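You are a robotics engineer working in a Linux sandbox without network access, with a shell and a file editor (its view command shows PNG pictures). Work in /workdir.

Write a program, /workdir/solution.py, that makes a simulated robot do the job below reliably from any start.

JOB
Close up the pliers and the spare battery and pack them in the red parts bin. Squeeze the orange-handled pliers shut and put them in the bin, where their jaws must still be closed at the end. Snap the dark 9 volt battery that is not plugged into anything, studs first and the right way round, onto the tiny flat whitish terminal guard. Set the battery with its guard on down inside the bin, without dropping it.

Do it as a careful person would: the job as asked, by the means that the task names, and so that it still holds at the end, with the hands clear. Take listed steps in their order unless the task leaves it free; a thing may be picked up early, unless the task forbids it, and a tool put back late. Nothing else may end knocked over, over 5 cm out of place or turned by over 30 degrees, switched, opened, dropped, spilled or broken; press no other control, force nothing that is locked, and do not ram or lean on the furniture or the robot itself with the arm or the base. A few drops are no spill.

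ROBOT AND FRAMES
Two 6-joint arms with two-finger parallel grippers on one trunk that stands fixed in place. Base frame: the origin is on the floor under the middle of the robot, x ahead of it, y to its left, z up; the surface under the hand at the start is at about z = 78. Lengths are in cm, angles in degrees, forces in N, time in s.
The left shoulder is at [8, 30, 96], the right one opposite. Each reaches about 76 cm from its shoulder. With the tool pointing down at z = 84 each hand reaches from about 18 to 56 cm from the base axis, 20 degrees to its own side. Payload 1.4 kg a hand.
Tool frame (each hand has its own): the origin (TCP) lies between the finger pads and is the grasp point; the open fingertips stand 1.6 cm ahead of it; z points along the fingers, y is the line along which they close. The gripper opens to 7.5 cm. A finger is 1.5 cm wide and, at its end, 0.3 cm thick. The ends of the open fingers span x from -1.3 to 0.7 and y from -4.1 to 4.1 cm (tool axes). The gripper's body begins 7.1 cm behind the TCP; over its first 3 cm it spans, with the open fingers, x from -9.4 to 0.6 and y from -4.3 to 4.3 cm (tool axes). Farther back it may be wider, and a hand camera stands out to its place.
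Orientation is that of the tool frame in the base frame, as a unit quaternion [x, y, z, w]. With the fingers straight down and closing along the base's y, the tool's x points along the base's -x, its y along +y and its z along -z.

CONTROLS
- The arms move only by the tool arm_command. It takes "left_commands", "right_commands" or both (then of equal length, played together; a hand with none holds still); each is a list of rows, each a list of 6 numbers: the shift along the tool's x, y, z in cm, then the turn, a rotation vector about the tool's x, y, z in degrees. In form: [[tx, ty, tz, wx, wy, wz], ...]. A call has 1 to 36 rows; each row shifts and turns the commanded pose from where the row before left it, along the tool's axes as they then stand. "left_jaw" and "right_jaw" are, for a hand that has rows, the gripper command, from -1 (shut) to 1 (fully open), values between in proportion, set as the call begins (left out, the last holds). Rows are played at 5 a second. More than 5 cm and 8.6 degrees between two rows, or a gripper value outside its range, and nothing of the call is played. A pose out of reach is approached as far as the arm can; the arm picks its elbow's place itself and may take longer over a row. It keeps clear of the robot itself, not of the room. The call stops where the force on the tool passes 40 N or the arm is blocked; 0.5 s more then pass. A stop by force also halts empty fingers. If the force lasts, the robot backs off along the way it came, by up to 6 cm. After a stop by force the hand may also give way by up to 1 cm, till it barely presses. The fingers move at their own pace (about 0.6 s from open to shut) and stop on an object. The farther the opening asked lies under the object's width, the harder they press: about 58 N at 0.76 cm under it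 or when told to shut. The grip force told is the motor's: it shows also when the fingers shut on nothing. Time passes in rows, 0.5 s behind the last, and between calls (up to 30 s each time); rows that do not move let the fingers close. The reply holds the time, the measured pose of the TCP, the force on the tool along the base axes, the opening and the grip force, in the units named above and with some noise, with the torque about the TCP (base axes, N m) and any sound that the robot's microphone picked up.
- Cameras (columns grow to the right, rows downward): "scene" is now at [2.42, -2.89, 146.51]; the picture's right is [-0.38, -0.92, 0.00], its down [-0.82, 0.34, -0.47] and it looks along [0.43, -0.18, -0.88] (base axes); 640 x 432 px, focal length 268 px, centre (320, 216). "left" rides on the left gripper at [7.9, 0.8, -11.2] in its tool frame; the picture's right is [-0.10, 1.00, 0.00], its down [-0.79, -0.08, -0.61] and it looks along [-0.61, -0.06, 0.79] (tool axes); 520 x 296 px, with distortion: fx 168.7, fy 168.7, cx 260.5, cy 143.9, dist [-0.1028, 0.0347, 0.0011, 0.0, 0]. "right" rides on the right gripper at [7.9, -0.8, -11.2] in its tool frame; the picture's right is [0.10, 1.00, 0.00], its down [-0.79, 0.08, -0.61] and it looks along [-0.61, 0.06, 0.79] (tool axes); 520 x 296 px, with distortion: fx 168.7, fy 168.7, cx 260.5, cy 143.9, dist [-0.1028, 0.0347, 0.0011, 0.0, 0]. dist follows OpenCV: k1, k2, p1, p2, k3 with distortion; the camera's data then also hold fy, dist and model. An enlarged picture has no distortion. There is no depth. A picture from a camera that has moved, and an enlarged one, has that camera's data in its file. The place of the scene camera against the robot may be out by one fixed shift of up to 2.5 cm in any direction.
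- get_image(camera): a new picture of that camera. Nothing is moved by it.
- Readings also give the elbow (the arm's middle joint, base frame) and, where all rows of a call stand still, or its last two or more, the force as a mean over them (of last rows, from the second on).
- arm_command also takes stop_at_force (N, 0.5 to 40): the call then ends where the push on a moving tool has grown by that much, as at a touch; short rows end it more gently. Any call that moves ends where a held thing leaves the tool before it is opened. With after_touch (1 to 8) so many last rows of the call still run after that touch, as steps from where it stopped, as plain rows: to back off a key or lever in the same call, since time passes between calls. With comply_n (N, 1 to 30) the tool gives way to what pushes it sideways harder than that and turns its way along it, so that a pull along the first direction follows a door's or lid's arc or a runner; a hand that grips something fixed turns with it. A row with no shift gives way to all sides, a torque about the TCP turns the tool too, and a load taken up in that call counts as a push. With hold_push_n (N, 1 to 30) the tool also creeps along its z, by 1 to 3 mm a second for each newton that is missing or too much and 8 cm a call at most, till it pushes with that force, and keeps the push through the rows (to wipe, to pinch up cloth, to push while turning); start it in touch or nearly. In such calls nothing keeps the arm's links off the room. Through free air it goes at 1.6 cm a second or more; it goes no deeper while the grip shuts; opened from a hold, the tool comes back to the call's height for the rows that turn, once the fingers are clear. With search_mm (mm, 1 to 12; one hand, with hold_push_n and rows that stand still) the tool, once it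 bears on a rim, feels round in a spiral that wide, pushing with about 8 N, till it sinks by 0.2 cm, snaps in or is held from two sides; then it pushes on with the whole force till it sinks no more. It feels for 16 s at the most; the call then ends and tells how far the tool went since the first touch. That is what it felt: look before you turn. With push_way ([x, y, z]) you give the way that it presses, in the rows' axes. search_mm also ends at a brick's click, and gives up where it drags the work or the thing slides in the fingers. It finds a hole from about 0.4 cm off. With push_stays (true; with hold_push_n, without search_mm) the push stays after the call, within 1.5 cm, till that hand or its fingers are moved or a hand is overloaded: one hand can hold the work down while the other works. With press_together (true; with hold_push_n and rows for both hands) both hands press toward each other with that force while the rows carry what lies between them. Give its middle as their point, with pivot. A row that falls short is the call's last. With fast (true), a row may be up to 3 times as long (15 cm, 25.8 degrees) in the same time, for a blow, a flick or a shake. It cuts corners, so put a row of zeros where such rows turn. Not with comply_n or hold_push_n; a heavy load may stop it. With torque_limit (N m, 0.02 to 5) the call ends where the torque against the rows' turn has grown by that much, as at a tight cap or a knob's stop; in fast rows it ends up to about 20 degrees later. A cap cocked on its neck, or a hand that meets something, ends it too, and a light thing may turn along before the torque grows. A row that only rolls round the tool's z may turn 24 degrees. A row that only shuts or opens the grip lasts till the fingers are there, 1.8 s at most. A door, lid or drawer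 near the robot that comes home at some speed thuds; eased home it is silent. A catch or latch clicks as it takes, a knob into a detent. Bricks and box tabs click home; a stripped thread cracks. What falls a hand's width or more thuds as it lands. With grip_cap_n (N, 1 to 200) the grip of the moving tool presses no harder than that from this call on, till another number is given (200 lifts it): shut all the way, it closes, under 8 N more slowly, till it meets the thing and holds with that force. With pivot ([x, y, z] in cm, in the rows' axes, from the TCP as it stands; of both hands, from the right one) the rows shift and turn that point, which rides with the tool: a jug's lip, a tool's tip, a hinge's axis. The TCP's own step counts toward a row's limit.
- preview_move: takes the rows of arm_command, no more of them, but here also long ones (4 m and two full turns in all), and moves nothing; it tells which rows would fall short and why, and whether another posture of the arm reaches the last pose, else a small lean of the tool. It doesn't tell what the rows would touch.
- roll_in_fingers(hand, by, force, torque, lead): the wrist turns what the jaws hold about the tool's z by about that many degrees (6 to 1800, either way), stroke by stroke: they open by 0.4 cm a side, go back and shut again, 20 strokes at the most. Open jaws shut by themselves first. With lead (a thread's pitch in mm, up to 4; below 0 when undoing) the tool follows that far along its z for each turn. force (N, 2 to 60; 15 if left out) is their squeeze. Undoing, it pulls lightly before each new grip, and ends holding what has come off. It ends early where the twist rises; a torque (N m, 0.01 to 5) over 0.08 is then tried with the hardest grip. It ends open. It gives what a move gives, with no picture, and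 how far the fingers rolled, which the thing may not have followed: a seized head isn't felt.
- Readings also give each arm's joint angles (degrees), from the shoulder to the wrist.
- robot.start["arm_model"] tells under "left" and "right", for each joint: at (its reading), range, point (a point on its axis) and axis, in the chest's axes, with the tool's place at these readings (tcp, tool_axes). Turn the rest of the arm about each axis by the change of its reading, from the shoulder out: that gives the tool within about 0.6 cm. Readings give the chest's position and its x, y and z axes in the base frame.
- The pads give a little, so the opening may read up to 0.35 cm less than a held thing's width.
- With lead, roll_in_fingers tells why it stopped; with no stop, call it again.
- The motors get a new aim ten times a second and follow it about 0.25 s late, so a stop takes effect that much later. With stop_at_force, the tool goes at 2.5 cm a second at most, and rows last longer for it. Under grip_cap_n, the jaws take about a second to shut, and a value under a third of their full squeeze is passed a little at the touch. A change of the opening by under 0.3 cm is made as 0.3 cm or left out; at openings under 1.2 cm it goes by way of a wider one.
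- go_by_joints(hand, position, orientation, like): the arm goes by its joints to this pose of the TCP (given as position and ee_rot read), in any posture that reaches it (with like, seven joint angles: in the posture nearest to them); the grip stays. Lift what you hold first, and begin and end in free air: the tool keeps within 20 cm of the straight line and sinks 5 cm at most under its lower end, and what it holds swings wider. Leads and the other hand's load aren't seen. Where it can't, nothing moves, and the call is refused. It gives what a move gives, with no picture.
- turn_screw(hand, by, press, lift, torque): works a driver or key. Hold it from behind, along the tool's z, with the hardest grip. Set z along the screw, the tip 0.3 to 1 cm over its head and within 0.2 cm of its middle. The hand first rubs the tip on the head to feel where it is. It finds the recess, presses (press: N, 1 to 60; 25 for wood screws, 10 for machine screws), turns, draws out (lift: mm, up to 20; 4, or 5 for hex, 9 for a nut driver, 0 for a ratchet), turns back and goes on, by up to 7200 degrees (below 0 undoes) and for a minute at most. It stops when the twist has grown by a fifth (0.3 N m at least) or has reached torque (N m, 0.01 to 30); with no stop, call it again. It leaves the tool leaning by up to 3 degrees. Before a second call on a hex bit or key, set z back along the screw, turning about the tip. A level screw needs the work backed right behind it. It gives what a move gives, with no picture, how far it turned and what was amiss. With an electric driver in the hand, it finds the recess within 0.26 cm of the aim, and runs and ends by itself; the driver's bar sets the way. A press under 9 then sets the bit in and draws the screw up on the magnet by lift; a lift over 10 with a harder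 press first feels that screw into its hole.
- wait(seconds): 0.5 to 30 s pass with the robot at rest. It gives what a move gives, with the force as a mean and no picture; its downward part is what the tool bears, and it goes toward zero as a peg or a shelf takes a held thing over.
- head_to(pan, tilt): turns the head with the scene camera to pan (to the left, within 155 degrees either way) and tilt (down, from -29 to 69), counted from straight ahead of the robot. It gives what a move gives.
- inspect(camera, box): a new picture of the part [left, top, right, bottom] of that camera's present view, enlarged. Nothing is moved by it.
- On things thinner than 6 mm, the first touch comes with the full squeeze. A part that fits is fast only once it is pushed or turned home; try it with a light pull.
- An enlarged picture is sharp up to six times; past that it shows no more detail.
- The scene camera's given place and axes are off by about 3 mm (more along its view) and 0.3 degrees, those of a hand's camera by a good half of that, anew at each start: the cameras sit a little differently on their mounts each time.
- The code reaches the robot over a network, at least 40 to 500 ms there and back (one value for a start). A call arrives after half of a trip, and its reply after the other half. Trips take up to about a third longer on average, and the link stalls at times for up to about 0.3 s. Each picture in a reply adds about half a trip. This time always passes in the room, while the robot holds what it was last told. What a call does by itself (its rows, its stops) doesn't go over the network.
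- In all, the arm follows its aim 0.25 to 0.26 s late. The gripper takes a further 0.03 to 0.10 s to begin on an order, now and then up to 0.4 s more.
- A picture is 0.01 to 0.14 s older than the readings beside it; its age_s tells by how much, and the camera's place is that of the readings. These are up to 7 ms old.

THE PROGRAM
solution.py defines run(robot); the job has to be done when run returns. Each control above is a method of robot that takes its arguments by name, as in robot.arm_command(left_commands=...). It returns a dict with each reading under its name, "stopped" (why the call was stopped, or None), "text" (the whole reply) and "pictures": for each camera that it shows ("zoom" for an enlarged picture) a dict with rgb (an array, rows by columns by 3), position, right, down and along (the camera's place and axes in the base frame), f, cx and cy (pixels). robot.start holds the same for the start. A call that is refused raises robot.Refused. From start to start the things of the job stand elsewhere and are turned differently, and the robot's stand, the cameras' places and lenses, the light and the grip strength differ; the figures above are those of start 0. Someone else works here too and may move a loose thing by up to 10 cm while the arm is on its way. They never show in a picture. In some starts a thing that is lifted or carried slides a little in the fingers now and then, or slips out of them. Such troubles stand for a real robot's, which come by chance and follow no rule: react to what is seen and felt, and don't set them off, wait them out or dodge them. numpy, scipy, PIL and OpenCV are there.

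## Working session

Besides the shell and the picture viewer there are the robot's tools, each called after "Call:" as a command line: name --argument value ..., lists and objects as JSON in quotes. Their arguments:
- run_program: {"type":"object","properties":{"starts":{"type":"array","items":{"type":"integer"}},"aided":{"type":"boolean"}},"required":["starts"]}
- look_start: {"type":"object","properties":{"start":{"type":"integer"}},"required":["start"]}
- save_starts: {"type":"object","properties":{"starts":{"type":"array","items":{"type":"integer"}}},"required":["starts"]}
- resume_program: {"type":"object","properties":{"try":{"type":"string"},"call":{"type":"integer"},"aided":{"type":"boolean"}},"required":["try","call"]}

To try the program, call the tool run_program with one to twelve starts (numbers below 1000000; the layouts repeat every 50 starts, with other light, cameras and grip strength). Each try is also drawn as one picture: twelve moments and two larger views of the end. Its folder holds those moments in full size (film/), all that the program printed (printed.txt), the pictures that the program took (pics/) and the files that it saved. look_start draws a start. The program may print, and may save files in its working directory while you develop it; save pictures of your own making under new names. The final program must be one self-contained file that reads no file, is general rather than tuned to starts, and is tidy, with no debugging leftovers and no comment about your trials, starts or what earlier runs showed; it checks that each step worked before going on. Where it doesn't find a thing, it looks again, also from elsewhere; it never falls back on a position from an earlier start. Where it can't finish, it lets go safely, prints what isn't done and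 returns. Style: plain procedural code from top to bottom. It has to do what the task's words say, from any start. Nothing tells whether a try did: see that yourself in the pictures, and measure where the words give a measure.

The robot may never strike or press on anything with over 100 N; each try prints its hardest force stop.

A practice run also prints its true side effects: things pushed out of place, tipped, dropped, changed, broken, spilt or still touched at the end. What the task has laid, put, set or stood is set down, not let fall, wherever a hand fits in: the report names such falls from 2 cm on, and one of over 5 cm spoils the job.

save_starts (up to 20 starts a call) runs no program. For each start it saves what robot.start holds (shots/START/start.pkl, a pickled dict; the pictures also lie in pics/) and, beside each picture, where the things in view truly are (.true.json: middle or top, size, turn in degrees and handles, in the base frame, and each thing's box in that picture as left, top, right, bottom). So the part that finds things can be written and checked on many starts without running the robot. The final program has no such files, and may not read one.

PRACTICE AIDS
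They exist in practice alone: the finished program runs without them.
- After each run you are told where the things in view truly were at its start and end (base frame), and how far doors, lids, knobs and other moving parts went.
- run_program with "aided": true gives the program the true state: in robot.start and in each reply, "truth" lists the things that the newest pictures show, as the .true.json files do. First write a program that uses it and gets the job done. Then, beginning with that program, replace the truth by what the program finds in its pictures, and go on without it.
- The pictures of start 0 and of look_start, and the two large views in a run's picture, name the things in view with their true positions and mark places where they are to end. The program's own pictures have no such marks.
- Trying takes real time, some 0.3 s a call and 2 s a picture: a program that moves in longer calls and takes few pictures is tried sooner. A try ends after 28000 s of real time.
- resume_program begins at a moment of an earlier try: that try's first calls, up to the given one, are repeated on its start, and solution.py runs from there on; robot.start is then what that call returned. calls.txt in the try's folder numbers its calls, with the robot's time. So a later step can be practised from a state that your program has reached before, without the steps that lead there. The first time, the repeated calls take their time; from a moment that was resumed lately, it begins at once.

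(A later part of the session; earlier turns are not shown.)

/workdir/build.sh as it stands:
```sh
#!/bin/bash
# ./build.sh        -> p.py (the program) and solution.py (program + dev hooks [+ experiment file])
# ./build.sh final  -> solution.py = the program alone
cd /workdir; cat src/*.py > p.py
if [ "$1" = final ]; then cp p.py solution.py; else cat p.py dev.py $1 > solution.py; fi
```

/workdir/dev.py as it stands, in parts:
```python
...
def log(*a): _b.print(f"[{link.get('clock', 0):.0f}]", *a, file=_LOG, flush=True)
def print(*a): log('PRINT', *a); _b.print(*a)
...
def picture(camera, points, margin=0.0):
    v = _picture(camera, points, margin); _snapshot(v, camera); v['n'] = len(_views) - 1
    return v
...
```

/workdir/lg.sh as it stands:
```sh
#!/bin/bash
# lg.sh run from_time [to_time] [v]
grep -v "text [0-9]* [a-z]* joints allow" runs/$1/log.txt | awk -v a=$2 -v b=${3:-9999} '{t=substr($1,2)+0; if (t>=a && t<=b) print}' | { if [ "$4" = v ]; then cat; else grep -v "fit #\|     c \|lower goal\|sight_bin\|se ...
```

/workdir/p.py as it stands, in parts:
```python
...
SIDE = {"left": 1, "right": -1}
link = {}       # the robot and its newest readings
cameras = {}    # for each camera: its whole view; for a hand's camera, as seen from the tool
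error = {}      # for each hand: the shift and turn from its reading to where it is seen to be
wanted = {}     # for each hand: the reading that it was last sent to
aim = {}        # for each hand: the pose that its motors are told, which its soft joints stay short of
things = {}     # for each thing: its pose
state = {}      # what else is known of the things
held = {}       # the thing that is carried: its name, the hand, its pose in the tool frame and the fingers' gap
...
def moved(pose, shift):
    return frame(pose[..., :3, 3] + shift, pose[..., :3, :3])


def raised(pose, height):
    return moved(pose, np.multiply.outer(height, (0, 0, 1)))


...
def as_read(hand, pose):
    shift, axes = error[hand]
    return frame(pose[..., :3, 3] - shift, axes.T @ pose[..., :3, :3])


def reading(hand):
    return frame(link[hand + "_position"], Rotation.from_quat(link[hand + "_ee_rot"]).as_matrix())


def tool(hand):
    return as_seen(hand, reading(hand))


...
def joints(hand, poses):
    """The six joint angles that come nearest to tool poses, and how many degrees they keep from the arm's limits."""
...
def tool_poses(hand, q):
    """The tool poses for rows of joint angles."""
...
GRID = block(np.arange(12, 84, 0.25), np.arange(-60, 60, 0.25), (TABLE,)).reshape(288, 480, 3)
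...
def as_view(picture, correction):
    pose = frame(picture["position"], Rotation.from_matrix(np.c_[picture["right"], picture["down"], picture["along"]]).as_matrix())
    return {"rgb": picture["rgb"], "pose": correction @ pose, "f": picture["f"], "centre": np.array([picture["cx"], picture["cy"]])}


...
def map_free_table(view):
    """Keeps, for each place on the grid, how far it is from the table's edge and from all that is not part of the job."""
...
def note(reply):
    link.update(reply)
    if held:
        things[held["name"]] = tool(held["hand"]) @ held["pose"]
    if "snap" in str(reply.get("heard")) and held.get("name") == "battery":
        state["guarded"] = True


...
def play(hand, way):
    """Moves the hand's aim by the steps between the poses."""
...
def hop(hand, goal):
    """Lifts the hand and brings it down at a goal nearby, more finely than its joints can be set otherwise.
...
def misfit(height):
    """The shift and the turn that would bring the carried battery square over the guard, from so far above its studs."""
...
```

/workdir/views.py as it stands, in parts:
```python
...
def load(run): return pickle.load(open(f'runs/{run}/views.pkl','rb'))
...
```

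```bash
cd /workdir; for s in 7 6 39; do echo == $s; W=200 ./lg.sh 022_start$s 0 | grep -A200 "choose -> battery" | grep "misfit\|lower\|press\|look\|Trouble\|!!\|check_g" | tail -42; done
```

```text
== 7
[26] look -> left battery [51.73 19.31 78. ] y-90.0 t0.0 err [-1.1 -0.63 0.02] [ 1.73 0.41 -1.08] TRUE [53.0, 20.0, 80.3] y-90.0 t0
[29] look -> left battery [51.76 19.31 78. ] y-90.1 t0.0 err [-1.09 -0.64 -0.06] [ 1.84 0.47 -1.08] TRUE [53.0, 20.0, 80.3] y-90.0 t0
[37] lower -> left height 0.06 off [-0.02 0.01 0.06] [-0.1 -0.26 0.09] F [1.0, -0.6, 1.1]
[43] check_grip -> slid 0.14 gap 2.53 in tool [1.16 0.09 4.59] now [51.79 19.45 81.8 ] y-90.2 t0.1 TRUE [53.0, 20.0, 84.1] y-90.0 t0
[53] check_grip -> slid 0.04 gap 2.53 in tool [1.16 0.13 4.59] now [29.91 1.95 88.15] y-19.1 t84.5 TRUE [31.7, 4.7, 87.6] y-19.0 t84
[64] check_grip -> slid 0.07 gap 2.53 in tool [1.13 0.08 4.57] now [42.37 9.91 82.55] y-62.7 t0.1 TRUE [43.6, 10.6, 84.9] y-63.0 t1
[64] look -> left guard [42.4 9.92 78. ] y-62.8 t0.0 err [-1.38 -0.77 -0.02] [ 1.81 -0.14 -1.39] TRUE [44.0, 10.8, 78.3] y-63.0 t0
[68] look -> left guard [42.39 9.89 78. ] y-62.9 t0.0 err [-1.38 -0.77 0.03] [ 1.82 -0.13 -1.39] TRUE [44.0, 10.8, 78.3] y-63.0 t0
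[72] misfit -> h 0.66 off [0.04 0.11] yaw 0.8 F [-1.1, -0.1, 1.3] TRUE [43.9, 10.7, 81.6] y-63.0 t0 [44.0, 10.8, 78.3] y-63.0 t0
[77] misfit -> h 1.01 off [0.02 0.17] yaw 0.2 F [0.6, -1.0, 1.0] TRUE [44.0, 10.6, 81.9] y-62.0 t0 [44.0, 10.8, 78.3] y-63.0 t0
[82] misfit -> h 0.96 off [-0.08 -0.01] yaw 0.1 F [1.0, -0.2, 1.4] TRUE [44.1, 10.8, 81.8] y-62.0 t0 [44.0, 10.8, 78.3] y-63.0 t0
[86] misfit -> h 0.78 off [0.03 0.03] yaw -0.2 F [-0.4, -1.4, 1.6] TRUE [43.9, 10.8, 81.7] y-62.0 t0 [44.0, 10.8, 78.3] y-63.0 t0
[93] lower -> left height -0.15 off [ 0.07 -0.01 -0.11] [-0.3 -0.19 -0.07] F [-5.9, 2.1, 2.5]
[93] misfit -> h 0.00 off [0.02 0.07] yaw -0.3 F [-5.9, 2.1, 2.5] TRUE [44.1, 10.8, 80.9] y-62.0 t1 [44.1, 10.8, 78.3] y-63.0 t0
[93] press goal [42.07 9.63 83.18]
[93] !! arm_command 86 None snap
[98] press -> True
[105] check_grip -> slid 0.03 gap 2.53 in tool [1.13 0.08 4.59] now [42.17 9.93 81.88] y-62.7 t0.7 TRUE [43.7, 10.8, 84.1] y-62.0 t1
[105] check_guard -> True [('guard', np.float64(0.12)), ('guard', np.float64(1.0))]
== 6
[29] look -> left battery [46.97 16.1 78. ] y-89.4 t0.0 err [-1.07 1.74 -0.2 ] [-1.39 3.05 2.59] TRUE [48.0, 15.0, 80.3] y-90.0 t0
[33] look -> left battery [47.02 16.11 78. ] y-89.3 t0.0 err [-1.06 1.73 -0.22] [-1.29 3.1 2.6 ] TRUE [48.0, 15.0, 80.3] y-90.0 t0
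[41] lower -> left height -0.08 off [-0.05 0.05 -0.08] [ 0.04 0.13 -0.06] F [-1.3, 0.6, 1.5]
[48] check_grip -> slid 0.15 gap 2.52 in tool [0.53 0.1 4.57] now [47.08 16.17 82.06] y-89.2 t0.6 TRUE [48.0, 15.0, 84.3] y-90.0 t0
[61] check_grip -> slid 0.12 gap 2.52 in tool [ 0.53 -0.01 4.55] now [ 30.03 -15.94 90.69] y-51.4 t71.5 TRUE [31.8, -14.3, 90.6] y-56.0 t68
[71] check_grip -> slid 0.11 gap 2.52 in tool [ 0.61 -0.07 4.59] now [25.26 10.63 82.54] y-159.2 t0.1 TRUE [26.3, 10.1, 84.7] y-160.0 t2
[71] look -> left guard [25.02 10.77 78. ] y-158.8 t0.0 err [-1.25 2.28 -0.43] [0.52 3.54 2.14] TRUE [26.3, 9.6, 78.3] y-159.0 t0
[76] look -> left guard [25.04 10.81 78. ] y-158.7 t0.0 err [-1.25 2.28 -0.49] [0.52 3.52 2.14] TRUE [26.3, 9.6, 78.3] y-159.0 t0
[81] misfit -> h 0.78 off [-0.02 0.02] yaw -0.1 F [1.9, -3.3, 1.2] TRUE [26.2, 9.6, 81.8] y-159.0 t1 [26.3, 9.6, 78.3] y-159.0 t0
[87] !! arm_command 75 None snap
[89] lower -> left height -0.44 off [ 0.01 -0.06 -0.39] [-0.03 0.16 -0.01] F [-1.7, 2.5, 5.5]
[89] press goal [24.99 10.93 82.84]
[89] press -> True
[97] check_grip -> slid 0.09 gap 2.52 in tool [ 0.64 -0.05 4.54] now [25.06 10.75 82.19] y-159.0 t0.5 TRUE [26.3, 9.6, 84.6] y-159.0 t1
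[97] check_guard -> True [('guard', np.float64(0.06)), ('guard', np.float64(1.0))]
== 39
[136] look -> left battery [53.55 23.74 78. ] y-90.2 t0.0 err [ 0.21 -1.4 0.02] [-2.74 -2.44 -0.77] TRUE [53.0, 25.0, 80.3] y-90.0 t0
[140] look -> left battery [53.53 23.76 78. ] y-90.2 t0.0 err [ 0.21 -1.41 -0.02] [-2.63 -2.45 -0.77] TRUE [53.0, 25.0, 80.3] y-90.0 t0
[150] lower -> left height 0.05 off [ 0.02 -0.05 0.05] [-0.14 -0.15 -0.01] F [0.4, -0.3, 0.8]
[157] check_grip -> slid 0.15 gap 2.54 in tool [0.61 0.04 4.77] now [53.57 23.76 82.02] y-90.0 t0.9 TRUE [53.0, 25.1, 84.4] y-90.0 t1
[172] check_grip -> slid 0.08 gap 2.53 in tool [0.65 0.05 4.83] now [ 34.01 -24.25 95.12] y-118.0 t70.6 TRUE [33.0, -20.2, 96.3] y-117.0 t69
[186] check_grip -> slid 0.10 gap 2.53 in tool [0.59 0.1 4.79] now [42.36 15.23 82.42] y149.1 t0.5 TRUE [42.0, 16.5, 84.8] y150.0 t0
[186] look -> left guard [41.67 14.71 78. ] y150.8 t0.0 err [ 0.15 -1.85 0.06] [-1.59 -2.3 -0.13] TRUE [41.4, 16.2, 78.3] y151.0 t0
[191] look -> left guard [41.76 14.68 78. ] y150.8 t0.0 err [ 0.15 -1.85 -0.15] [-1.6 -2.31 -0.13] TRUE [41.4, 16.2, 78.3] y151.0 t0
[196] misfit -> h 0.72 off [ 0.11 -0.02] yaw 0.1 F [0.7, -0.7, 0.7] TRUE [41.3, 16.4, 81.8] y151.0 t1 [41.4, 16.2, 78.3] y151.0 t0
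[201] misfit -> h 1.05 off [-0.07 0.02] yaw 0.3 F [-0.4, -0.7, 1.1] TRUE [41.5, 16.3, 82.2] y151.0 t1 [41.4, 16.2, 78.3] y151.0 t0
[206] misfit -> h 0.86 off [-0.01 0.01] yaw -0.2 F [-0.1, -0.4, 1.1] TRUE [41.4, 16.3, 82.0] y151.0 t1 [41.4, 16.2, 78.3] y151.0 t0
[213] lower -> left height -0.22 off [ 0.02 0.01 -0.2 ] [-0.1 -0.06 0.01] F [-0.2, -0.4, 2.8]
[213] misfit -> h 0.00 off [-0.12 -0.23] yaw -0.3 F [-0.2, -0.4, 2.8] TRUE [41.5, 16.4, 80.9] y151.0 t2 [41.4, 16.1, 78.3] y151.0 t0
[218] misfit -> h 0.12 off [0.32 0.15] yaw -0.3 F [1.3, -1.2, 0.0] TRUE [41.1, 16.1, 81.2] y151.0 t1 [41.4, 16.1, 78.3] y151.0 t0
[223] misfit -> h 0.56 off [0.11 0.21] yaw 0.0 F [-0.6, 0.7, 0.3] TRUE [41.3, 16.0, 81.7] y151.0 t1 [41.4, 16.1, 78.3] y151.0 t0
[230] lower -> left height -0.21 off [ 0.04 0. -0.18] [-0.04 -0.17 -0.14] F [-1.4, 0.2, 2.6]
[230] misfit -> h 0.00 off [0.08 0.29] yaw 0.2 F [-1.4, 0.2, 2.6] TRUE [41.4, 16.0, 80.9] y151.0 t1 [41.5, 16.2, 78.3] y151.0 t0
[235] misfit -> h 0.35 off [0.17 0.16] yaw 0.4 F [1.1, -0.7, 0.4] TRUE [41.4, 16.2, 81.5] y151.0 t1 [41.5, 16.3, 78.3] y151.0 t0
[240] misfit -> h 0.37 off [ 0.13 -0.22] yaw -0.1 F [-1.3, 0.2, 0.6] TRUE [41.4, 16.6, 81.5] y151.0 t1 [41.5, 16.3, 78.3] y151.0 t0
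[245] misfit -> h 0.72 off [-0.1 0.09] yaw -0.1 F [0.3, -0.6, 1.7] TRUE [41.6, 16.3, 81.8] y151.0 t1 [41.5, 16.3, 78.3] y151.0 t0
[250] misfit -> h 0.26 off [ 0.22 -0.15] yaw 0.1 F [-1.6, 0.2, 0.1] TRUE [41.3, 16.5, 81.4] y151.0 t1 [41.5, 16.3, 78.3] y151.0 t0
[256] lower -> left height -0.20 off [-0.01 0. -0.17] [-0.04 -0.15 0.11] F [-3.9, 1.4, 0.7]
[256] misfit -> h 0.00 off [ 0.01 -0.31] yaw 0.3 F [-3.9, 1.4, 0.7] TRUE [41.4, 16.5, 80.9] y151.0 t1 [41.4, 16.2, 78.3] y151.0 t0
[262] misfit -> h 0.35 off [0.32 0.1 ] yaw 0.2 F [1.8, -0.5, 0.9] TRUE [41.1, 16.2, 81.4] y151.0 t1 [41.4, 16.2, 78.3] y151.0 t0
[267] misfit -> h 0.39 off [0.26 0.11] yaw 0.2 F [-0.6, -0.2, 1.4] TRUE [41.2, 16.2, 81.5] y151.0 t0 [41.4, 16.2, 78.3] y151.0 t0
[272] misfit -> h 0.71 off [0.14 0.29] yaw 0.0 F [-0.3, 0.0, 1.0] TRUE [41.3, 16.0, 81.8] y151.0 t1 [41.4, 16.2, 78.3] y151.0 t0
[277] misfit -> h 0.57 off [0.22 0.15] yaw 0.2 F [-0.8, 0.4, 1.9] TRUE [41.2, 16.1, 81.7] y151.0 t1 [41.4, 16.2, 78.3] y151.0 t0
[284] lower -> left height -0.28 off [ 0.05 -0.01 -0.26] [-0.2 -0.1 0.17] F [-1.5, 0.6, 3.4]
[284] misfit -> h 0.00 off [-0.09 -0.04] yaw -1.9 F [-1.5, 0.6, 3.4] TRUE [41.3, 16.2, 80.8] y151.0 t1 [41.3, 16.1, 78.3] y149.0 t0
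[284] press goal [41.65 14.76 83.16]
[284] !! arm_command 223 None snap
[289] press -> True
[297] check_grip -> slid 0.08 gap 2.52 in tool [0.61 0.13 4.81] now [41.51 14.59 81.79] y150.5 t1.3 TRUE [41.2, 16.2, 84.3] y151.0 t1
[297] check_guard -> True [('guard', np.float64(0.05)), ('guard', np.float64(1.0))]
```

```bash
cd /workdir; for s in 22; do echo == $s; W=170 ./lg.sh 022_start$s 0 | grep -A900 "choose -> battery" | grep "misfit -> h 0.00\|lower\|press\|look\|Trouble\|!!\|check_g" | tail -90; done
```

```text
== 22
[110] look -> left battery [53.88 21.58 78. ] y-89.4 t0.0 err [0.85 2.26 0.34] [-0.39 3.43 -0.41] TRUE [53.0, 20.0, 80.3] y-90.0 t0
[114] look -> left battery [53.87 21.36 78. ] y-90.4 t0.0 err [0.83 2.27 0.27] [-0.4 3.23 -0.41] TRUE [53.0, 20.0, 80.3] y-90.0 t0
[122] lower -> left height -0.22 off [-0.18 -0.02 -0.22] [ 0.09 0.19 -0.27] F [-5.6, 2.1, 1.1]
[129] check_grip -> slid 0.34 gap 1.63 in tool [0.76 0.02 4.2 ] now [53.56 21.61 82.12] y-90.8 t0.4 TRUE [52.6, 20.0, 84.1] y-90.0 t1
[141] check_grip -> slid 0.09 gap 1.62 in tool [ 0.7 -0.04 4.18] now [ 36.14 -14.2 97.6 ] y-53.1 t68.0 TRUE [36.8, -14.1, 96.9] y-53.0 t65
[156] check_grip -> slid 0.08 gap 1.62 in tool [ 0.66 -0.03 4.24] now [39.03 5.96 82.43] y60.2 t0.3 TRUE [38.5, 4.6, 84.4] y61.0 t6
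[156] look -> left guard [38.82 5.91 78. ] y59.1 t0.0 err [ 1.06 2.74 -0.55] [ 1.36 1.99 -0.44] TRUE [38.4, 4.5, 78.3] y60.0 t0
[161] look -> left guard [39.09 6.25 78. ] y59.3 t0.0 err [ 1.06 2.74 -0.46] [ 1.37 1.99 -0.44] TRUE [38.4, 4.5, 78.3] y60.0 t0
[190] lower -> left height -0.38 off [-0.07 -0.03 -0.34] [-0.06 0.11 -0.05] F [-5.2, 4.8, 2.7]
[190] misfit -> h 0.00 off [0.11 0.46] yaw -1.0 F [-5.2, 4.8, 2.7] TRUE [38.3, 4.3, 80.9] y61.0 t3 [38.4, 4.7, 78.3] y59.0 t0
[219] lower -> left height -0.41 off [-0.06 -0.08 -0.33] [-0.06 0.1 0.01] F [-4.8, 4.1, 2.4]
[219] misfit -> h 0.00 off [ 0.02 -0.2 ] yaw -0.1 F [-4.8, 4.1, 2.4] TRUE [38.6, 5.3, 81.0] y60.0 t3 [38.7, 5.0, 78.3] y59.0 t0
[243] lower -> left height -0.34 off [ 0.06 -0.02 -0.3 ] [-0.26 -0.02 0.15] F [-1.8, 0.7, 1.8]
[243] misfit -> h 0.00 off [-0.22 0.15] yaw -0.6 F [-1.8, 0.7, 1.8] TRUE [38.8, 4.9, 81.0] y60.0 t3 [38.6, 5.0, 78.3] y59.0 t0
[255] lower -> left height -0.34 off [ 0.07 -0.06 -0.29] [-0.24 -0.26 -0.12] F [1.7, -1.8, 1.8]
[255] misfit -> h 0.00 off [ 0.01 -0.07] yaw 0.3 F [1.7, -1.8, 1.8] TRUE [38.6, 5.2, 81.0] y59.0 t3 [38.6, 5.1, 78.3] y59.0 t0
[255] press goal [39.41 7.21 82.6 ]
[271] press -> False
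[279] check_grip -> slid 0.15 gap 1.62 in tool [ 0.86 -0.01 4.11] now [39.2 6.93 82.43] y58.4 t0.3 TRUE [38.4, 5.0, 85.0] y59.0 t0
[279] check_guard -> False [('guard', np.float64(1.0)), ('guard', np.float64(0.17))]
[279] look -> left guard [39.17 6.7 78. ] y58.5 t0.0 err [ 1.06 2.74 -0.79] [ 1.37 1.99 -0.44] TRUE [38.6, 5.1, 78.3] y59.0 t0
[284] look -> left guard [39.2 6.72 78. ] y58.3 t0.0 err [ 1.06 2.74 -0.52] [ 1.37 1.99 -0.44] TRUE [38.6, 5.1, 78.3] y59.0 t0
[302] lower -> left height -0.47 off [ 0.01 -0.02 -0.42] [-0.1 -0.07 0.15] F [-1.7, 1.1, 1.8]
[302] misfit -> h 0.00 off [0.21 0.32] yaw -0.5 F [-1.7, 1.1, 1.8] TRUE [38.5, 5.0, 80.9] y60.0 t0 [38.7, 5.1, 78.3] y59.0 t0
[330] lower -> left height -0.52 off [ 0.04 0.01 -0.42] [-0. 0. -0.] F [0.2, -1.1, 3.5]
[330] misfit -> h 0.00 off [-0.09 -0.11] yaw -0.7 F [0.2, -1.1, 3.5] TRUE [38.8, 5.3, 80.9] y60.0 t1 [38.7, 5.1, 78.3] y59.0 t0
[357] lower -> left height -0.46 off [ 0.02 0. -0.42] [-0.12 0.19 0.21] F [-2.6, 1.5, 2.6]
[357] misfit -> h 0.00 off [-0.06 0.32] yaw -0.2 F [-2.6, 1.5, 2.6] TRUE [38.8, 5.1, 80.9] y59.0 t1 [38.7, 5.2, 78.3] y59.0 t0
[385] lower -> left height -0.48 off [-0.01 0.02 -0.43] [-0.06 0.09 0.16] F [-4.0, 1.7, 2.5]
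[385] misfit -> h 0.00 off [ 0.24 -0.24] yaw -1.7 F [-4.0, 1.7, 2.5] TRUE [38.4, 6.0, 80.9] y60.0 t1 [38.6, 5.7, 78.3] y60.0 t0
[394] check_grip -> slid 0.07 gap 1.62 in tool [ 0.83 -0.08 4.26] now [39.25 7.99 81.95] y59.0 t0.1 TRUE [38.4, 6.0, 84.7] y60.0 t0
[394] check_guard -> False [('guard', np.float64(1.0)), ('guard', np.float64(0.09))]
[394] look -> left guard [39.25 7.4 78. ] y59.5 t0.0 err [ 1.06 2.74 -0.72] [ 1.37 1.99 -0.44] TRUE [38.6, 5.7, 78.3] y60.0 t0
[397] look -> left guard [39.07 7.32 78. ] y59.0 t0.0 err [ 1.06 2.73 -0.47] [ 1.37 2. -0.44] TRUE [38.6, 5.7, 78.3] y60.0 t0
[427] lower -> left height -0.65 off [ 0.01 0.01 -0.57] [-0.2 0.14 0.07] F [-2.0, 0.3, 2.2]
[427] misfit -> h 0.00 off [0.09 0.39] yaw -0.6 F [-2.0, 0.3, 2.2] TRUE [38.7, 5.3, 80.9] y61.0 t5 [38.6, 5.7, 78.3] y60.0 t0
[450] lower -> left height -0.66 off [-0.06 0. -0.62] [0.09 0.31 0.03] F [-5.9, 4.3, 2.7]
[450] misfit -> h 0.00 off [ 0.06 -0.12] yaw -0.2 F [-5.9, 4.3, 2.7] TRUE [38.8, 5.8, 80.9] y61.0 t5 [38.6, 5.7, 78.3] y60.0 t0
[478] lower -> left height -0.65 off [-0.13 -0.08 -0.63] [0.09 0.31 0.03] F [-6.7, 4.9, 2.3]
[478] misfit -> h 0.00 off [-0.09 -0.07] yaw -0.4 F [-6.7, 4.9, 2.3] TRUE [39.0, 5.8, 80.9] y61.0 t5 [38.7, 5.7, 78.3] y60.0 t0
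[478] press goal [39.85 7.78 82.3 ]
[493] press -> False
[501] check_grip -> slid 0.12 gap 1.62 in tool [ 0.82 -0.03 4.02] now [39.47 7.95 81.74] y59.1 t5.2 TRUE [38.9, 5.8, 84.5] y60.0 t5
[501] check_guard -> False [('guard', np.float64(1.0)), ('guard', np.float64(0.1))]
[501] look -> left guard [39.23 7.47 78. ] y59.7 t0.0 err [ 1.06 2.73 -0.66] [ 1.37 2. -0.44] TRUE [38.7, 5.7, 78.3] y61.0 t0
[505] look -> left guard [39.41 7.41 78. ] y59.4 t0.0 err [ 1.06 2.73 -0.44] [ 1.37 2. -0.44] TRUE [38.7, 5.7, 78.3] y61.0 t0
[529] lower -> left height -0.45 off [ 0.08 -0.09 -0.4 ] [-0.3 -0.17 -0.03] F [0.8, -0.1, 3.6]
[529] misfit -> h 0.00 off [0.04 0.2 ] yaw -2.0 F [0.8, -0.1, 3.6] TRUE [38.6, 5.7, 80.8] y61.0 t6 [38.7, 5.6, 78.3] y59.0 t0
[534] Trouble the guard cannot be seen under the battery
[562] check_grip -> slid 0.07 gap 1.62 in tool [ 0.84 -0.11 3.98] now [38.84 7.69 82.6 ] y60.8 t0.1 TRUE [39.6, 6.6, 84.5] y60.0 t1
[562] look -> left guard [38.8 8.38 78. ] y60.4 t0.0 err [1.04 2.57 0.58] [1.91 1.74 0.49] TRUE [38.0, 6.4, 78.3] y61.0 t0
[567] look -> left guard [39.01 8.38 78. ] y60.5 t0.0 err [1.04 2.57 0.58] [1.91 1.74 0.49] TRUE [38.0, 6.4, 78.3] y61.0 t0
[587] lower -> left height 0.63 off [ 0.03 -0.05 0.65] [-0.23 -0.28 -0.03] F [0.9, 0.3, 1.3]
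[587] misfit -> h 0.00 off [-0.3 -0.21] yaw -1.2 F [0.9, 0.3, 1.3] TRUE [38.4, 6.9, 80.9] y63.0 t1 [38.0, 6.5, 78.3] y62.0 t0
[599] lower -> left height 0.59 off [ 0. -0.04 0.65] [ 0. -0. 0.] F [-0.8, 0.5, 1.5]
[599] misfit -> h 0.00 off [ 0.16 -0.16] yaw -4.0 F [-0.8, 0.5, 1.5] TRUE [38.0, 6.7, 80.9] y62.0 t1 [38.1, 6.5, 78.3] y62.0 t0
[628] lower -> left height 0.50 off [-0.01 -0.01 0.54] [0.1 0.06 0.01] F [-2.1, 1.3, 3.9]
[628] misfit -> h 0.00 off [0.03 0.21] yaw -1.3 F [-2.1, 1.3, 3.9] TRUE [38.0, 6.5, 80.9] y62.0 t1 [38.0, 6.5, 78.3] y60.0 t0
[656] lower -> left height 0.52 off [ 0.07 -0.01 0.58] [-0.1 -0.06 0.09] F [-3.0, 2.7, 2.3]
[656] misfit -> h 0.00 off [0.01 0.18] yaw 0.4 F [-3.0, 2.7, 2.3] TRUE [37.7, 6.8, 80.9] y61.0 t1 [37.7, 6.8, 78.3] y61.0 t0
[664] check_grip -> slid 0.03 gap 1.62 in tool [ 0.82 -0.03 4.02] now [38.5 8.55 82.98] y60.5 t1.1 TRUE [37.6, 6.7, 84.6] y61.0 t1
[664] check_guard -> False [('guard', np.float64(0.65)), ('guard', np.float64(0.17))]
[664] look -> left guard [38.32 8.47 78. ] y60.9 t0.0 err [ 1.04 2.57 -0.67] [1.92 1.74 0.49] TRUE [37.6, 6.8, 78.3] y61.0 t0
[668] look -> left guard [38.4 8.54 78. ] y61.1 t0.0 err [ 1.04 2.57 -0.45] [1.92 1.75 0.49] TRUE [37.6, 6.8, 78.3] y61.0 t0
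[697] lower -> left height -0.47 off [ 0. 0.05 -0.42] [-0.06 0.1 0.01] F [-6.7, 4.3, 3.5]
[697] misfit -> h 0.00 off [ 0.17 -0.23] yaw -3.8 F [-6.7, 4.3, 3.5] TRUE [37.5, 6.9, 80.9] y62.0 t2 [37.7, 6.8, 78.3] y60.0 t0
[725] lower -> left height -0.61 off [ 0. -0.06 -0.57] [-0.04 -0.16 -0.01] F [2.7, -0.7, 2.5]
[725] misfit -> h 0.00 off [0.03 0.17] yaw 6.1 F [2.7, -0.7, 2.5] TRUE [38.0, 6.6, 80.8] y64.0 t1 [38.0, 6.5, 78.3] y70.0 t0
[743] lower -> left height -0.56 off [-0.07 0. -0.49] [-0.07 0.09 0.1 ] F [-3.7, 1.9, 2.9]
[743] misfit -> h 0.00 off [-0.15 0.28] yaw 1.0 F [-3.7, 1.9, 2.9] TRUE [37.9, 6.7, 80.9] y70.0 t1 [37.8, 6.8, 78.3] y71.0 t0
[759] lower -> left height -0.55 off [ 0.02 -0.01 -0.5 ] [-0.04 0.24 0.18] F [0.0, 0.5, 3.1]
[759] misfit -> h 0.00 off [ 0.13 -0.19] yaw -3.9 F [0.0, 0.5, 3.1] TRUE [37.6, 7.2, 80.9] y73.0 t2 [37.7, 6.9, 78.3] y72.0 t0
[768] check_grip -> slid 0.05 gap 1.62 in tool [ 0.85 -0.01 3.98] now [38.2 9.03 81.95] y72.4 t2.3 TRUE [37.5, 7.2, 84.6] y72.0 t2
[768] check_guard -> False [('guard', np.float64(1.0)), ('guard', np.float64(0.14))]
[768] look -> left guard [38.29 8.59 78. ] y72.1 t0.0 err [ 1.04 2.57 -0.51] [1.92 1.75 0.49] TRUE [37.7, 6.9, 78.3] y72.0 t0
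[772] look -> left guard [38.32 8.74 78. ] y72.0 t0.0 err [ 1.04 2.57 -0.35] [1.92 1.75 0.49] TRUE [37.7, 6.9, 78.3] y72.0 t0
[798] lower -> left height -0.40 off [ 0. -0.02 -0.33] [-0. -0.01 0.09] F [1.2, -1.2, 3.5]
[798] misfit -> h 0.00 off [-0.05 0.35] yaw 0.5 F [1.2, -1.2, 3.5] TRUE [37.9, 6.8, 81.0] y72.0 t5 [37.6, 7.0, 78.3] y72.0 t0
[821] lower -> left height -0.43 off [-0.07 0.01 -0.38] [0.03 0.15 0.08] F [-3.3, 1.5, 1.5]
[821] misfit -> h 0.00 off [ 0.1 -0.19] yaw 0.3 F [-3.3, 1.5, 1.5] TRUE [37.6, 7.7, 81.0] y74.0 t5 [37.4, 7.4, 78.3] y74.0 t0
[848] !! arm_command 646 None snap
[850] lower -> left height -0.55 off [ 0.03 -0.06 -0.44] [-0.02 -0.16 -0.01] F [-0.1, -0.3, 2.7]
[850] press goal [38.8 9.4 82.2]
[850] press -> True
[858] check_grip -> slid 0.17 gap 1.62 in tool [ 0.77 -0.03 3.76] now [38.2 9.41 82.05] y75.4 t6.1 TRUE [37.7, 7.4, 84.4] y74.0 t5
[858] check_guard -> True [('guard', np.float64(0.16)), ('guard', np.float64(0.96))]
```

```bash
cd /workdir; W=200 ./lg.sh 022_start39 200 290 v | grep -v "fit #"
```

```text
[201] misfit -> h 1.05 off [-0.07 0.02] yaw 0.3 F [-0.4, -0.7, 1.1] TRUE [41.5, 16.3, 82.2] y151.0 t1 [41.4, 16.2, 78.3] y151.0 t0
[206] misfit -> h 0.86 off [-0.01 0.01] yaw -0.2 F [-0.1, -0.4, 1.1] TRUE [41.4, 16.3, 82.0] y151.0 t1 [41.4, 16.2, 78.3] y151.0 t0
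[206] lower goal [41.77 15.01 83.42]
[207] c [41.66 15.04 83.96] r [-0.06 0.1 -0.01] F [0.1, 0.5, 1.1] gap 2.53 strain [-0.01 -0.04 -0.47] 
[208] c [41.85 15.02 83.5 ] r [-0.09 -0.03 0.26] F [4.2, -1.8, 0.6] gap 2.53 strain [-0.1 -0.05 -0.31] 
[209] c [41.75 14.99 83.22] r [-0.1 -0.04 0.16] F [-2.9, 0.1, 1.4] gap 2.53 strain [-0.08 -0.03 -0.34] 
[210] c [41.77 15.02 83.21] r [-0.09 -0.03 0.26] F [-0.3, -0.5, 2.9] gap 2.53 strain [-0.08 -0.04 -0.63] 
[211] c [41.77 14.99 83.21] r [ 0. -0. 0.] F [1.6, -0.5, 4.7] gap 2.53 strain [-0.08 -0.02 -0.92] 
[212] c [41.78 15. 83.2 ] r [-0.1 -0.06 0.01] F [1.7, -1.8, 6.0] gap 2.53 strain [-0.09 -0.01 -1.2 ] 
[213] c [41.79 15.02 83.22] r [-0.1 -0.06 0.01] F [-0.2, -0.4, 2.8] gap 2.53 strain [-0.1 -0.02 -0.61] 
[213] lower -> left height -0.22 off [ 0.02 0.01 -0.2 ] [-0.1 -0.06 0.01] F [-0.2, -0.4, 2.8]
[213] misfit -> h 0.00 off [-0.12 -0.23] yaw -0.3 F [-0.2, -0.4, 2.8] TRUE [41.5, 16.4, 80.9] y151.0 t2 [41.4, 16.1, 78.3] y151.0 t0
[218] misfit -> h 0.12 off [0.32 0.15] yaw -0.3 F [1.3, -1.2, 0.0] TRUE [41.1, 16.1, 81.2] y151.0 t1 [41.4, 16.1, 78.3] y151.0 t0
[223] misfit -> h 0.56 off [0.11 0.21] yaw 0.0 F [-0.6, 0.7, 0.3] TRUE [41.3, 16.0, 81.7] y151.0 t1 [41.4, 16.1, 78.3] y151.0 t0
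[223] lower goal [41.65 14.64 83.42]
[224] c [41.66 14.58 83.64] r [-0.04 -0.16 0.02] F [3.0, -1.7, 0.7] gap 2.52 strain [-0.12 -0.03 -0.34] 
[225] c [41.61 14.66 83.34] r [ 0. -0. -0.] F [0.7, 0.1, 0.6] gap 2.52 strain [-0.08 -0.05 -0.34] 
[226] c [41.67 14.62 83.23] r [0. 0.02 0.16] F [0.9, -0.6, 2.6] gap 2.52 strain [-0.11 -0.03 -0.53] 
[227] c [41.67 14.6 83.23] r [-0.04 -0.14 0.17] F [3.5, -1.5, 4.8] gap 2.52 strain [-0.13 0. -0.83] 
[228] c [41.69 14.64 83.22] r [-0.03 -0.13 0.27] F [-1.5, 0.4, 5.5] gap 2.52 strain [-0.17 -0. -1.11] 
[229] c [41.7 14.64 83.21] r [-0.03 -0.13 0.27] F [-1.3, 0.2, 6.0] gap 2.52 strain [-0.22 -0.01 -1.39] 
[230] c [41.69 14.64 83.24] r [-0.04 -0.17 -0.14] F [-1.4, 0.2, 2.6] gap 2.52 strain [-0.24 -0.01 -0.68] 
[230] lower -> left height -0.21 off [ 0.04 0. -0.18] [-0.04 -0.17 -0.14] F [-1.4, 0.2, 2.6]
[230] misfit -> h 0.00 off [0.08 0.29] yaw 0.2 F [-1.4, 0.2, 2.6] TRUE [41.4, 16.0, 80.9] y151.0 t1 [41.5, 16.2, 78.3] y151.0 t0
[235] misfit -> h 0.35 off [0.17 0.16] yaw 0.4 F [1.1, -0.7, 0.4] TRUE [41.4, 16.2, 81.5] y151.0 t1 [41.5, 16.3, 78.3] y151.0 t0
[240] misfit -> h 0.37 off [ 0.13 -0.22] yaw -0.1 F [-1.3, 0.2, 0.6] TRUE [41.4, 16.6, 81.5] y151.0 t1 [41.5, 16.3, 78.3] y151.0 t0
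[245] misfit -> h 0.72 off [-0.1 0.09] yaw -0.1 F [0.3, -0.6, 1.7] TRUE [41.6, 16.3, 81.8] y151.0 t1 [41.5, 16.3, 78.3] y151.0 t0
[250] misfit -> h 0.26 off [ 0.22 -0.15] yaw 0.1 F [-1.6, 0.2, 0.1] TRUE [41.3, 16.5, 81.4] y151.0 t1 [41.5, 16.3, 78.3] y151.0 t0
[250] lower goal [41.64 15.15 83.42]
[252] c [41.9 15.02 83.47] r [-0.22 -0.53 0.05] F [0.2, 0.6, 1.3] gap 2.52 strain [-0.18 0.08 -0.31] 
[253] c [41.67 15.15 83.22] r [-0.13 -0.21 0.12] F [0.3, 0.0, 2.6] gap 2.52 strain [-0.21 0.07 -0.36] 
[254] c [41.67 15.17 83.21] r [ 0.02 -0.25 0.12] F [-4.6, 1.8, 2.6] gap 2.52 strain [-0.25 0.06 -0.66] 
[255] c [41.65 15.08 83.22] r [-0.14 -0.21 0.02] F [-0.3, 0.1, 4.8] gap 2.52 strain [-0.27 0.13 -0.96] 
[256] c [41.67 15.13 83.22] r [-0.13 -0.21 0.12] F [-4.1, 1.1, 5.3] gap 2.52 strain [-0.3 0.15 -1.25] 
[256] c [41.63 15.15 83.25] r [-0.04 -0.15 0.11] F [-3.9, 1.4, 0.7] gap 2.52 strain [-0.27 0.14 -0.66] 
[256] lower -> left height -0.20 off [-0.01 0. -0.17] [-0.04 -0.15 0.11] F [-3.9, 1.4, 0.7]
[256] misfit -> h 0.00 off [ 0.01 -0.31] yaw 0.3 F [-3.9, 1.4, 0.7] TRUE [41.4, 16.5, 80.9] y151.0 t1 [41.4, 16.2, 78.3] y151.0 t0
[262] misfit -> h 0.35 off [0.32 0.1 ] yaw 0.2 F [1.8, -0.5, 0.9] TRUE [41.1, 16.2, 81.4] y151.0 t1 [41.4, 16.2, 78.3] y151.0 t0
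[267] misfit -> h 0.39 off [0.26 0.11] yaw 0.2 F [-0.6, -0.2, 1.4] TRUE [41.2, 16.2, 81.5] y151.0 t0 [41.4, 16.2, 78.3] y151.0 t0
[272] misfit -> h 0.71 off [0.14 0.29] yaw 0.0 F [-0.3, 0.0, 1.0] TRUE [41.3, 16.0, 81.8] y151.0 t1 [41.4, 16.2, 78.3] y151.0 t0
[277] misfit -> h 0.57 off [0.22 0.15] yaw 0.2 F [-0.8, 0.4, 1.9] TRUE [41.2, 16.1, 81.7] y151.0 t1 [41.4, 16.2, 78.3] y151.0 t0
[277] lower goal [41.6 14.77 83.42]
[278] c [41.68 14.73 83.68] r [-0.06 0.11 0.15] F [-1.6, 0.9, 0.0] gap 2.52 strain [-0.02 -0.08 -0.26] 
[279] c [41.8 14.67 83.45] r [-0.14 -0.21 0.02] F [-0.2, 0.7, 1.1] gap 2.52 strain [-0.21 0.01 -0.33] 
[280] c [41.59 14.78 83.19] r [-0.09 -0.04 0.26] F [1.6, -0.2, 0.5] gap 2.52 strain [-0.2 -0. -0.37] 
[281] c [41.59 14.7 83.19] r [-0.1 -0.06 0.01] F [2.7, -0.9, 3.3] gap 2.52 strain [-0.19 0.07 -0.67] 
[282] c [41.65 14.8 83.14] r [-0.2 -0.1 0.17] F [1.8, -1.5, 5.1] gap 2.52 strain [-0.24 0.03 -0.91] 
[283] c [41.65 14.75 83.14] r [-0.2 -0.11 0.02] F [-1.8, 0.3, 6.1] gap 2.52 strain [-0.29 0.05 -1.21] 
[284] c [41.65 14.76 83.16] r [-0.2 -0.1 0.17] F [-1.5, 0.6, 3.4] gap 2.52 strain [-0.33 0.06 -0.63] 
[284] lower -> left height -0.28 off [ 0.05 -0.01 -0.26] [-0.2 -0.1 0.17] F [-1.5, 0.6, 3.4]
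[284] misfit -> h 0.00 off [-0.09 -0.04] yaw -1.9 F [-1.5, 0.6, 3.4] TRUE [41.3, 16.2, 80.8] y151.0 t1 [41.3, 16.1, 78.3] y149.0 t0
[284] press goal [41.65 14.76 83.16]
[284] text 223 heard: snap
[284] !! arm_command 223 None snap
[286] c [41.59 14.72 83.04] r [ 0.14 0.2 -0.18] F [0.7, -0.5, 8.2] gap 2.52 strain [-1.07 0.28 -1.78] 
[289] c [41.64 14.79 83.07] r [ 0.2 0.12 -0.02] F [-3.4, 0.3, 2.5] gap 2.52 strain [-0.32 0.03 -0.54] 
[289] press -> True
```

```bash
cd /workdir; grep -l "search_mm" *.py old/* bak/* -r 2>/dev/null; grep -rn "search_mm" e*.py x*.py | cut -c1-220; ls runs | head -40; grep -rn "search_mm\|spiral\|felt round" runs/*/calls.txt runs/*/printed.txt runs/*/log.txt 2>/dev/null | cut -c1-400 | head -20
```

```text
002_start1
004_start0
005_start1
006_start16
006_start8
007_start9
008_start9
009_start9
010_start12
011_start8
012_start2
012_start28
012_start31
012_start6
013_start32
014_start0
014_start7
015_start0
015_start13
015_start7
016_start0
016_start1
016_start12
016_start14
016_start22
016_start7
017_start0
017_start7
018_start0
018_start12
018_start15
018_start7
018_start8
018_start9
019_start0
019_start1
019_start14
019_start22
019_start7
019_start8
```

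```bash
cd /workdir; cat views.py | head -30; python -c "
import pickle,numpy as np
for r in ('022_start39','022_start29','022_start22'):
  V=pickle.load(open(f'runs/{r}/views.pkl','rb'))
  print(r,[(i,v['call'],round(v['link']['clock'])) for i,v in enumerate(V) if v['held'].get('name')=='battery'][:30])
"; W=150 ./lg.sh 022_start29 0 | grep "h 0.00"; head -5 runs/022_start39/calls.txt | cut -c1-200; sed -n 160,175p runs/022_start39/calls.txt | cut -c1-200
```

```text
"""python3 views.py run cols width [indices]  -> v/a.png with the last fit of each picture drawn"""
from off import *
def restore(V):
    things.clear();things.update(V['things']);state.update(V['state']);held.clear();held.update(V['held']);error.update(V['error']);link.update(V['link'])
    return dict(V['view'])
def load(run): return pickle.load(open(f'runs/{run}/views.pkl','rb'))
if __name__=='__main__':
    ims=[]
    for run in sys.argv[1].split(','):
      Vs=load(run)
      for i in [int(a) for a in sys.argv[4:]] or range(len(Vs)):
        if i>=len(Vs):continue
        V=Vs[i];v=restore(V);im=v['rgb'].copy();tag=f"{run[-2:]}#{i} {V['tag']}"
        if V.get('fits'):
            n,sh,X,state['opening'],state['guarded']=max(V['fits'],key=lambda f:f[1]);draw(v,n,X,im);tag+=f" {n} {sh:.2f}"
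        cv2.putText(im,tag,(4,22),0,0.7,(0,255,255),2);ims.append(im)
    sheet(ims,int(sys.argv[2]),int(sys.argv[3]))
022_start39 [(26, 126, 157), (27, 135, 172), (28, 136, 172), (29, 145, 186), (30, 146, 186), (31, 147, 186), (32, 152, 191), (33, 155, 196), (34, 158, 201), (35, 161, 206), (36, 169, 213), (37, 172, 218), (38, 175, 223), (39, 183, 230), (40, 186, 235), (41, 189, 240), (42, 192, 245), (43, 195, 250), (44, 202, 256), (45, 205, 262), (46, 208, 267), (47, 211, 272), (48, 214, 277), (49, 222, 284), (50, 230, 297), (51, 231, 297)]
022_start29 [(18, 96, 119), (19, 104, 132), (20, 105, 132), (21, 112, 145), (22, 113, 145), (23, 114, 145), (24, 119, 151), (25, 122, 156), (26, 125, 161), (27, 134, 170), (28, 137, 175), (29, 140, 180), (30, 148, 188), (31, 151, 193), (32, 154, 198), (33, 161, 205), (34, 164, 210), (35, 167, 216), (36, 170, 221), (37, 173, 226), (38, 182, 234), (39, 188, 243), (40, 189, 243), (41, 190, 243), (42, 195, 249), (43, 198, 254), (44, 201, 259), (45, 204, 265), (46, 207, 270), (47, 216, 278)]
022_start22 [(16, 101, 129), (17, 108, 141), (18, 109, 141), (19, 118, 156), (20, 119, 156), (21, 120, 156), (22, 125, 161), (23, 128, 166), (24, 131, 171), (25, 134, 176), (26, 137, 181), (27, 147, 190), (28, 150, 196), (29, 153, 201), (30, 156, 206), (31, 159, 211), (32, 168, 219), (33, 171, 224), (34, 174, 230), (35, 177, 235), (36, 186, 243), (37, 189, 248), (38, 197, 255), (39, 211, 279), (40, 212, 279), (41, 213, 279), (42, 218, 284), (43, 221, 289), (44, 224, 294), (45, 233, 302)]
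[170] misfit -> h 0.00 off [ 0.27 -0.09] yaw 0.5 F [-2.5, 0.3, 1.3] TRUE [49.1, 15.4, 80.9] y-87.0 t0 [49.4, 15.3, 78.3] y-86.0 t0
[188] misfit -> h 0.00 off [-0.27 0.1 ] yaw -0.0 F [-3.4, 0.4, 2.1] TRUE [49.6, 15.2, 80.9] y-86.0 t1 [49.3, 15.3, 78.3] y-86.0 t0
[193] misfit -> h 0.00 off [-0.37 0.18] yaw 0.1 F [6.6, -2.9, -0.7] TRUE [49.1, 15.3, 80.9] y-86.0 t2 [48.7, 15.5, 78.3] y-86.0 t0
[205] misfit -> h 0.00 off [ 0.2 -0.05] yaw 0.4 F [-4.8, 1.0, 1.3] TRUE [48.9, 15.4, 80.9] y-86.0 t2 [49.0, 15.3, 78.3] y-86.0 t0
[234] misfit -> h 0.00 off [-0.36 0.2 ] yaw 0.3 F [-4.4, 2.3, 1.3] TRUE [49.4, 15.2, 80.9] y-86.0 t2 [48.9, 15.4, 78.3] y-85.0 t0
[278] misfit -> h 0.00 off [0.05 0.22] yaw -0.6 F [-1.0, 0.3, 1.9] TRUE [48.9, 15.5, 80.9] y-85.0 t1 [49.0, 15.7, 78.3] y-86.0 t0
[307] misfit -> h 0.00 off [-0.29 -0.12] yaw 0.1 F [0.3, 0.2, 3.2] TRUE [49.1, 15.9, 80.9] y-86.0 t1 [48.9, 15.7, 78.3] y-86.0 t0
[336] misfit -> h 0.00 off [0.01 0.03] yaw 0.4 F [-3.7, 1.1, 1.8] TRUE [48.9, 15.7, 80.9] y-85.0 t1 [48.9, 15.7, 78.3] y-85.0 t0
1 1.3 s head_to
2 1.5 s get_image
3 3.7 s arm_command
4 5.5 s arm_command
5 7.6 s arm_command
160 205.9 s arm_command
161 206.2 s inspect
162 207.3 s arm_command
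163 208.2 s arm_command
164 209.2 s arm_command
165 210.1 s arm_command
166 211.1 s arm_command
167 212.0 s arm_command
168 212.9 s arm_command
169 213.1 s inspect
170 216.1 s arm_command
171 218.1 s arm_command
172 218.3 s inspect
173 221.2 s arm_command
174 223.1 s arm_command
175 223.3 s inspect
```

```bash
cd /workdir; cat >> dev.py <<'EOF'
def resume(robot, run, call):
    V = [v for v in _pickle.load(open(f'/workdir/runs/{run}/views.pkl', 'rb')) if v['call'] <= call][-1]
    link['robot'] = robot; note(robot.start); note(robot.wait(seconds=0.5))
    things.update(V['things']); state.update(V['state']); held.update(V['held']); error.update(V['error']); note({})
    for hand in SIDE:
        aim[hand] = wanted[hand] = reading(hand)
        cameras[hand] = dict(as_view(robot.get_image(camera=hand)["pictures"][hand], inv(reading(hand))), camera=hand)
    cameras["scene"] = dict(as_view(robot.get_image(camera="scene")["pictures"]["scene"], np.eye(4)), camera="scene")
    map_free_table(picture("scene", GRID.reshape(-1, 3)))
EOF
cat > x6.py <<'EOF'
def experiment(robot):
    resume(robot, '022_start39', 169)
    hand = held['hand']
    misfit(0)
    for k in range(2):
        way = tool(hand)[:3, :3].T @ (0, 0, -1)
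        r = robot.arm_command(**{hand + '_commands': [[0.0] * 6] * 3}, hold_push_n=25, search_mm=5, push_way=way.tolist())
        note(r); log(r['text'][:1500]); log(tool(hand)[:3, 3])
        misfit(0)
        if state['guarded']: break
EOF
./build.sh x6.py
```

```text
(no output)
```

Call:
resume_program --try "022_start39" --call 169 --aided true

```text
start 39: the program ran to its end; ended at 252 s after 10 calls; force stops 0; side effects: battery guard/cap is still touched; picture: runs/023_start39/film.png
truly, at the start (base frame, cm): pliers handle middle [29.7, -6.9, 78.9], turned to 30.0 degrees (shut 0.0, open 30.0); orange combination pliers middle [34.3, -9.7, 78.9], turned -116.0 degrees; battery terminal guard middle [46.1, 12.1, 78.3], turned -6.0 degrees; spare 9 volt battery middle [53.0, 25.0, 80.3], turned -90.0 degrees; short red wire middle [59.5, -21.6, 78.2], turned -116.0 degrees; cream surface socket middle [69.9, 35.8, 80.0], turned -84.0 degrees; red parts bin middle [55.0, -2.0, 84.2], turned 0.0 degrees; light blue cable middle [72.6, -30.9, 78.8]; white cable middle [75.4, -35.0, 79.2]; white triple switch middle [71.9, 9.1, 79.2], turned -93.0 degrees; dark blue cable middle [80.2, -36.0, 78.3]
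truly, at the end (base frame, cm): pliers handle middle [29.7, -6.9, 78.9], turned to 30.0 degrees (shut 0.0, open 30.0); orange combination pliers middle [34.3, -9.7, 78.9], turned -116.0 degrees; battery terminal guard middle [42.1, 15.8, 78.3], turned 150.0 degrees; spare 9 volt battery middle [42.1, 16.1, 81.0], turned 152.0 degrees; red parts bin middle [55.0, -2.0, 84.2], turned 0.0 degrees; white triple switch middle [71.9, 9.1, 79.2], turned -93.0 degrees; cream surface socket middle [69.9, 35.8, 80.0], turned -84.0 degrees; light blue cable middle [72.6, -30.9, 78.8]; white cable middle [75.4, -35.0, 79.2]
truly, parts that move: pliers handle turns from 0 (shut) to 30 (open) degrees: 30 at the start, 30 to 30 on the way, 30 at the end; white switch first rocker turns from -7 (shut) to 7 (open) degrees: -7 at the start, -7 to -7 on the way, -7 at the end
```

```bash
cd /workdir; grep -v "fit #" runs/023_start39/log.txt | grep -v "^left_\|^right_\|^chest\|^head" | cut -c1-500
```

```text
[214]   text 2 taken
[214]   text 3 taken
[214]   text 4 taken
[214] misfit -> h 0.00 off [-0.13 -0.24] yaw -0.4 F [-0.2, 0.4, 3.5] TRUE [41.5, 16.4, 80.9] y151.0 t2 [41.4, 16.1, 78.3] y151.0 t0
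[214]   text 7 the left tool went since the first touch: [0.23, -0.14, 0.02]
[234] clock: 234.2
left joints allow a turn about the tool's z of: [20.0, -220.0]
the left tool went since the first touch: [0.23, -0.14, 0.02]
[234] [41.93 14.67 83.19]
[234] misfit -> h 0.00 off [-0.15 -0.25] yaw -1.4 F [1.8, 1.0, 10.4] TRUE [41.8, 16.3, 81.0] y152.0 t3 [41.8, 16.0, 78.3] y150.0 t0
[234]   text 9 the left tool went since the first touch: [0.2, -0.15, 0.01]
[252] clock: 251.5
left joints allow a turn about the tool's z of: [20.0, -220.0]
the left tool went since the first touch: [0.2, -0.15, 0.01]
[252] [42.14 14.51 83.16]
[252] misfit -> h 0.00 off [-0.15 -0.25] yaw -1.1 F [1.3, 2.6, 10.4] TRUE [42.1, 16.1, 81.0] y152.0 t4 [42.1, 15.8, 78.3] y150.0 t0
[252] END calls 10 real 92 cpu 2 {'wait': (1, 2.89), 'get_image': (3, 0.98), 'inspect': (4, 1.36), 'arm_command': (2, 39.85)}
[252]   truth bin [55.0, -2.0, 84.2] y0.0 t0
[252]   truth battery [42.1, 16.1, 81.0] y152.0 t4
[252]   truth guard [42.1, 15.8, 78.3] y150.0 t0
[252]   truth pliers [34.3, -9.7, 78.9] y-116.0 t0 pivot [31.3, -13.0, 78.9] open 30.0
```

```bash
cd /workdir; cat > x6.py <<'EOF'
def experiment(robot):
    resume(robot, '022_start39', 161)
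    hand = held['hand']
    rng = np.random.default_rng(1)
    hop(hand, raised(tool(hand), 0.7))
    base = tool(hand)
    q, above = joints(hand, raised(base, np.array([0, 2.2])))[0]
    bend = np.copysign(max(2 - abs(above[2] - q[2]), 0), above[2] - q[2])
    back = above - q + (-0.8, 0, bend, -bend, 1.6, 1.6)
    log('q', q, 'back', back)
    cur = q
    for name, prof in (('slow', (1, 1, 0.8, 0.6, 0.45, 0.3, 0.2, 0.12, 0.06, 0.02, 0)), ('even', (1, 1, 0.75, 0.5, 0.25, 0)), ('fast', (1, 1, 0.5, 0)), ('one', (1, 1, 1, 0))):
        errs = []
        for k in range(9):
            off = np.r_[rng.uniform(-0.2, 0.2, 2), 0]
            new = joints(hand, moved(base, off))[0][0]
            way = np.vstack([cur, new + np.outer(prof, back)])
            play(hand, as_read(hand, tool_poses(hand, way))); cur = new
            e = tool(hand)[:3, 3] - base[:3, 3] - off
            errs.append(np.r_[e, joints(hand, tool(hand))[0][0] - new])
            log(name, errs[-1])
        log(name, 'MEAN', np.mean(errs, 0), 'STD', np.std(errs, 0))
EOF
./build.sh x6.py
```

```text
(no output)
```

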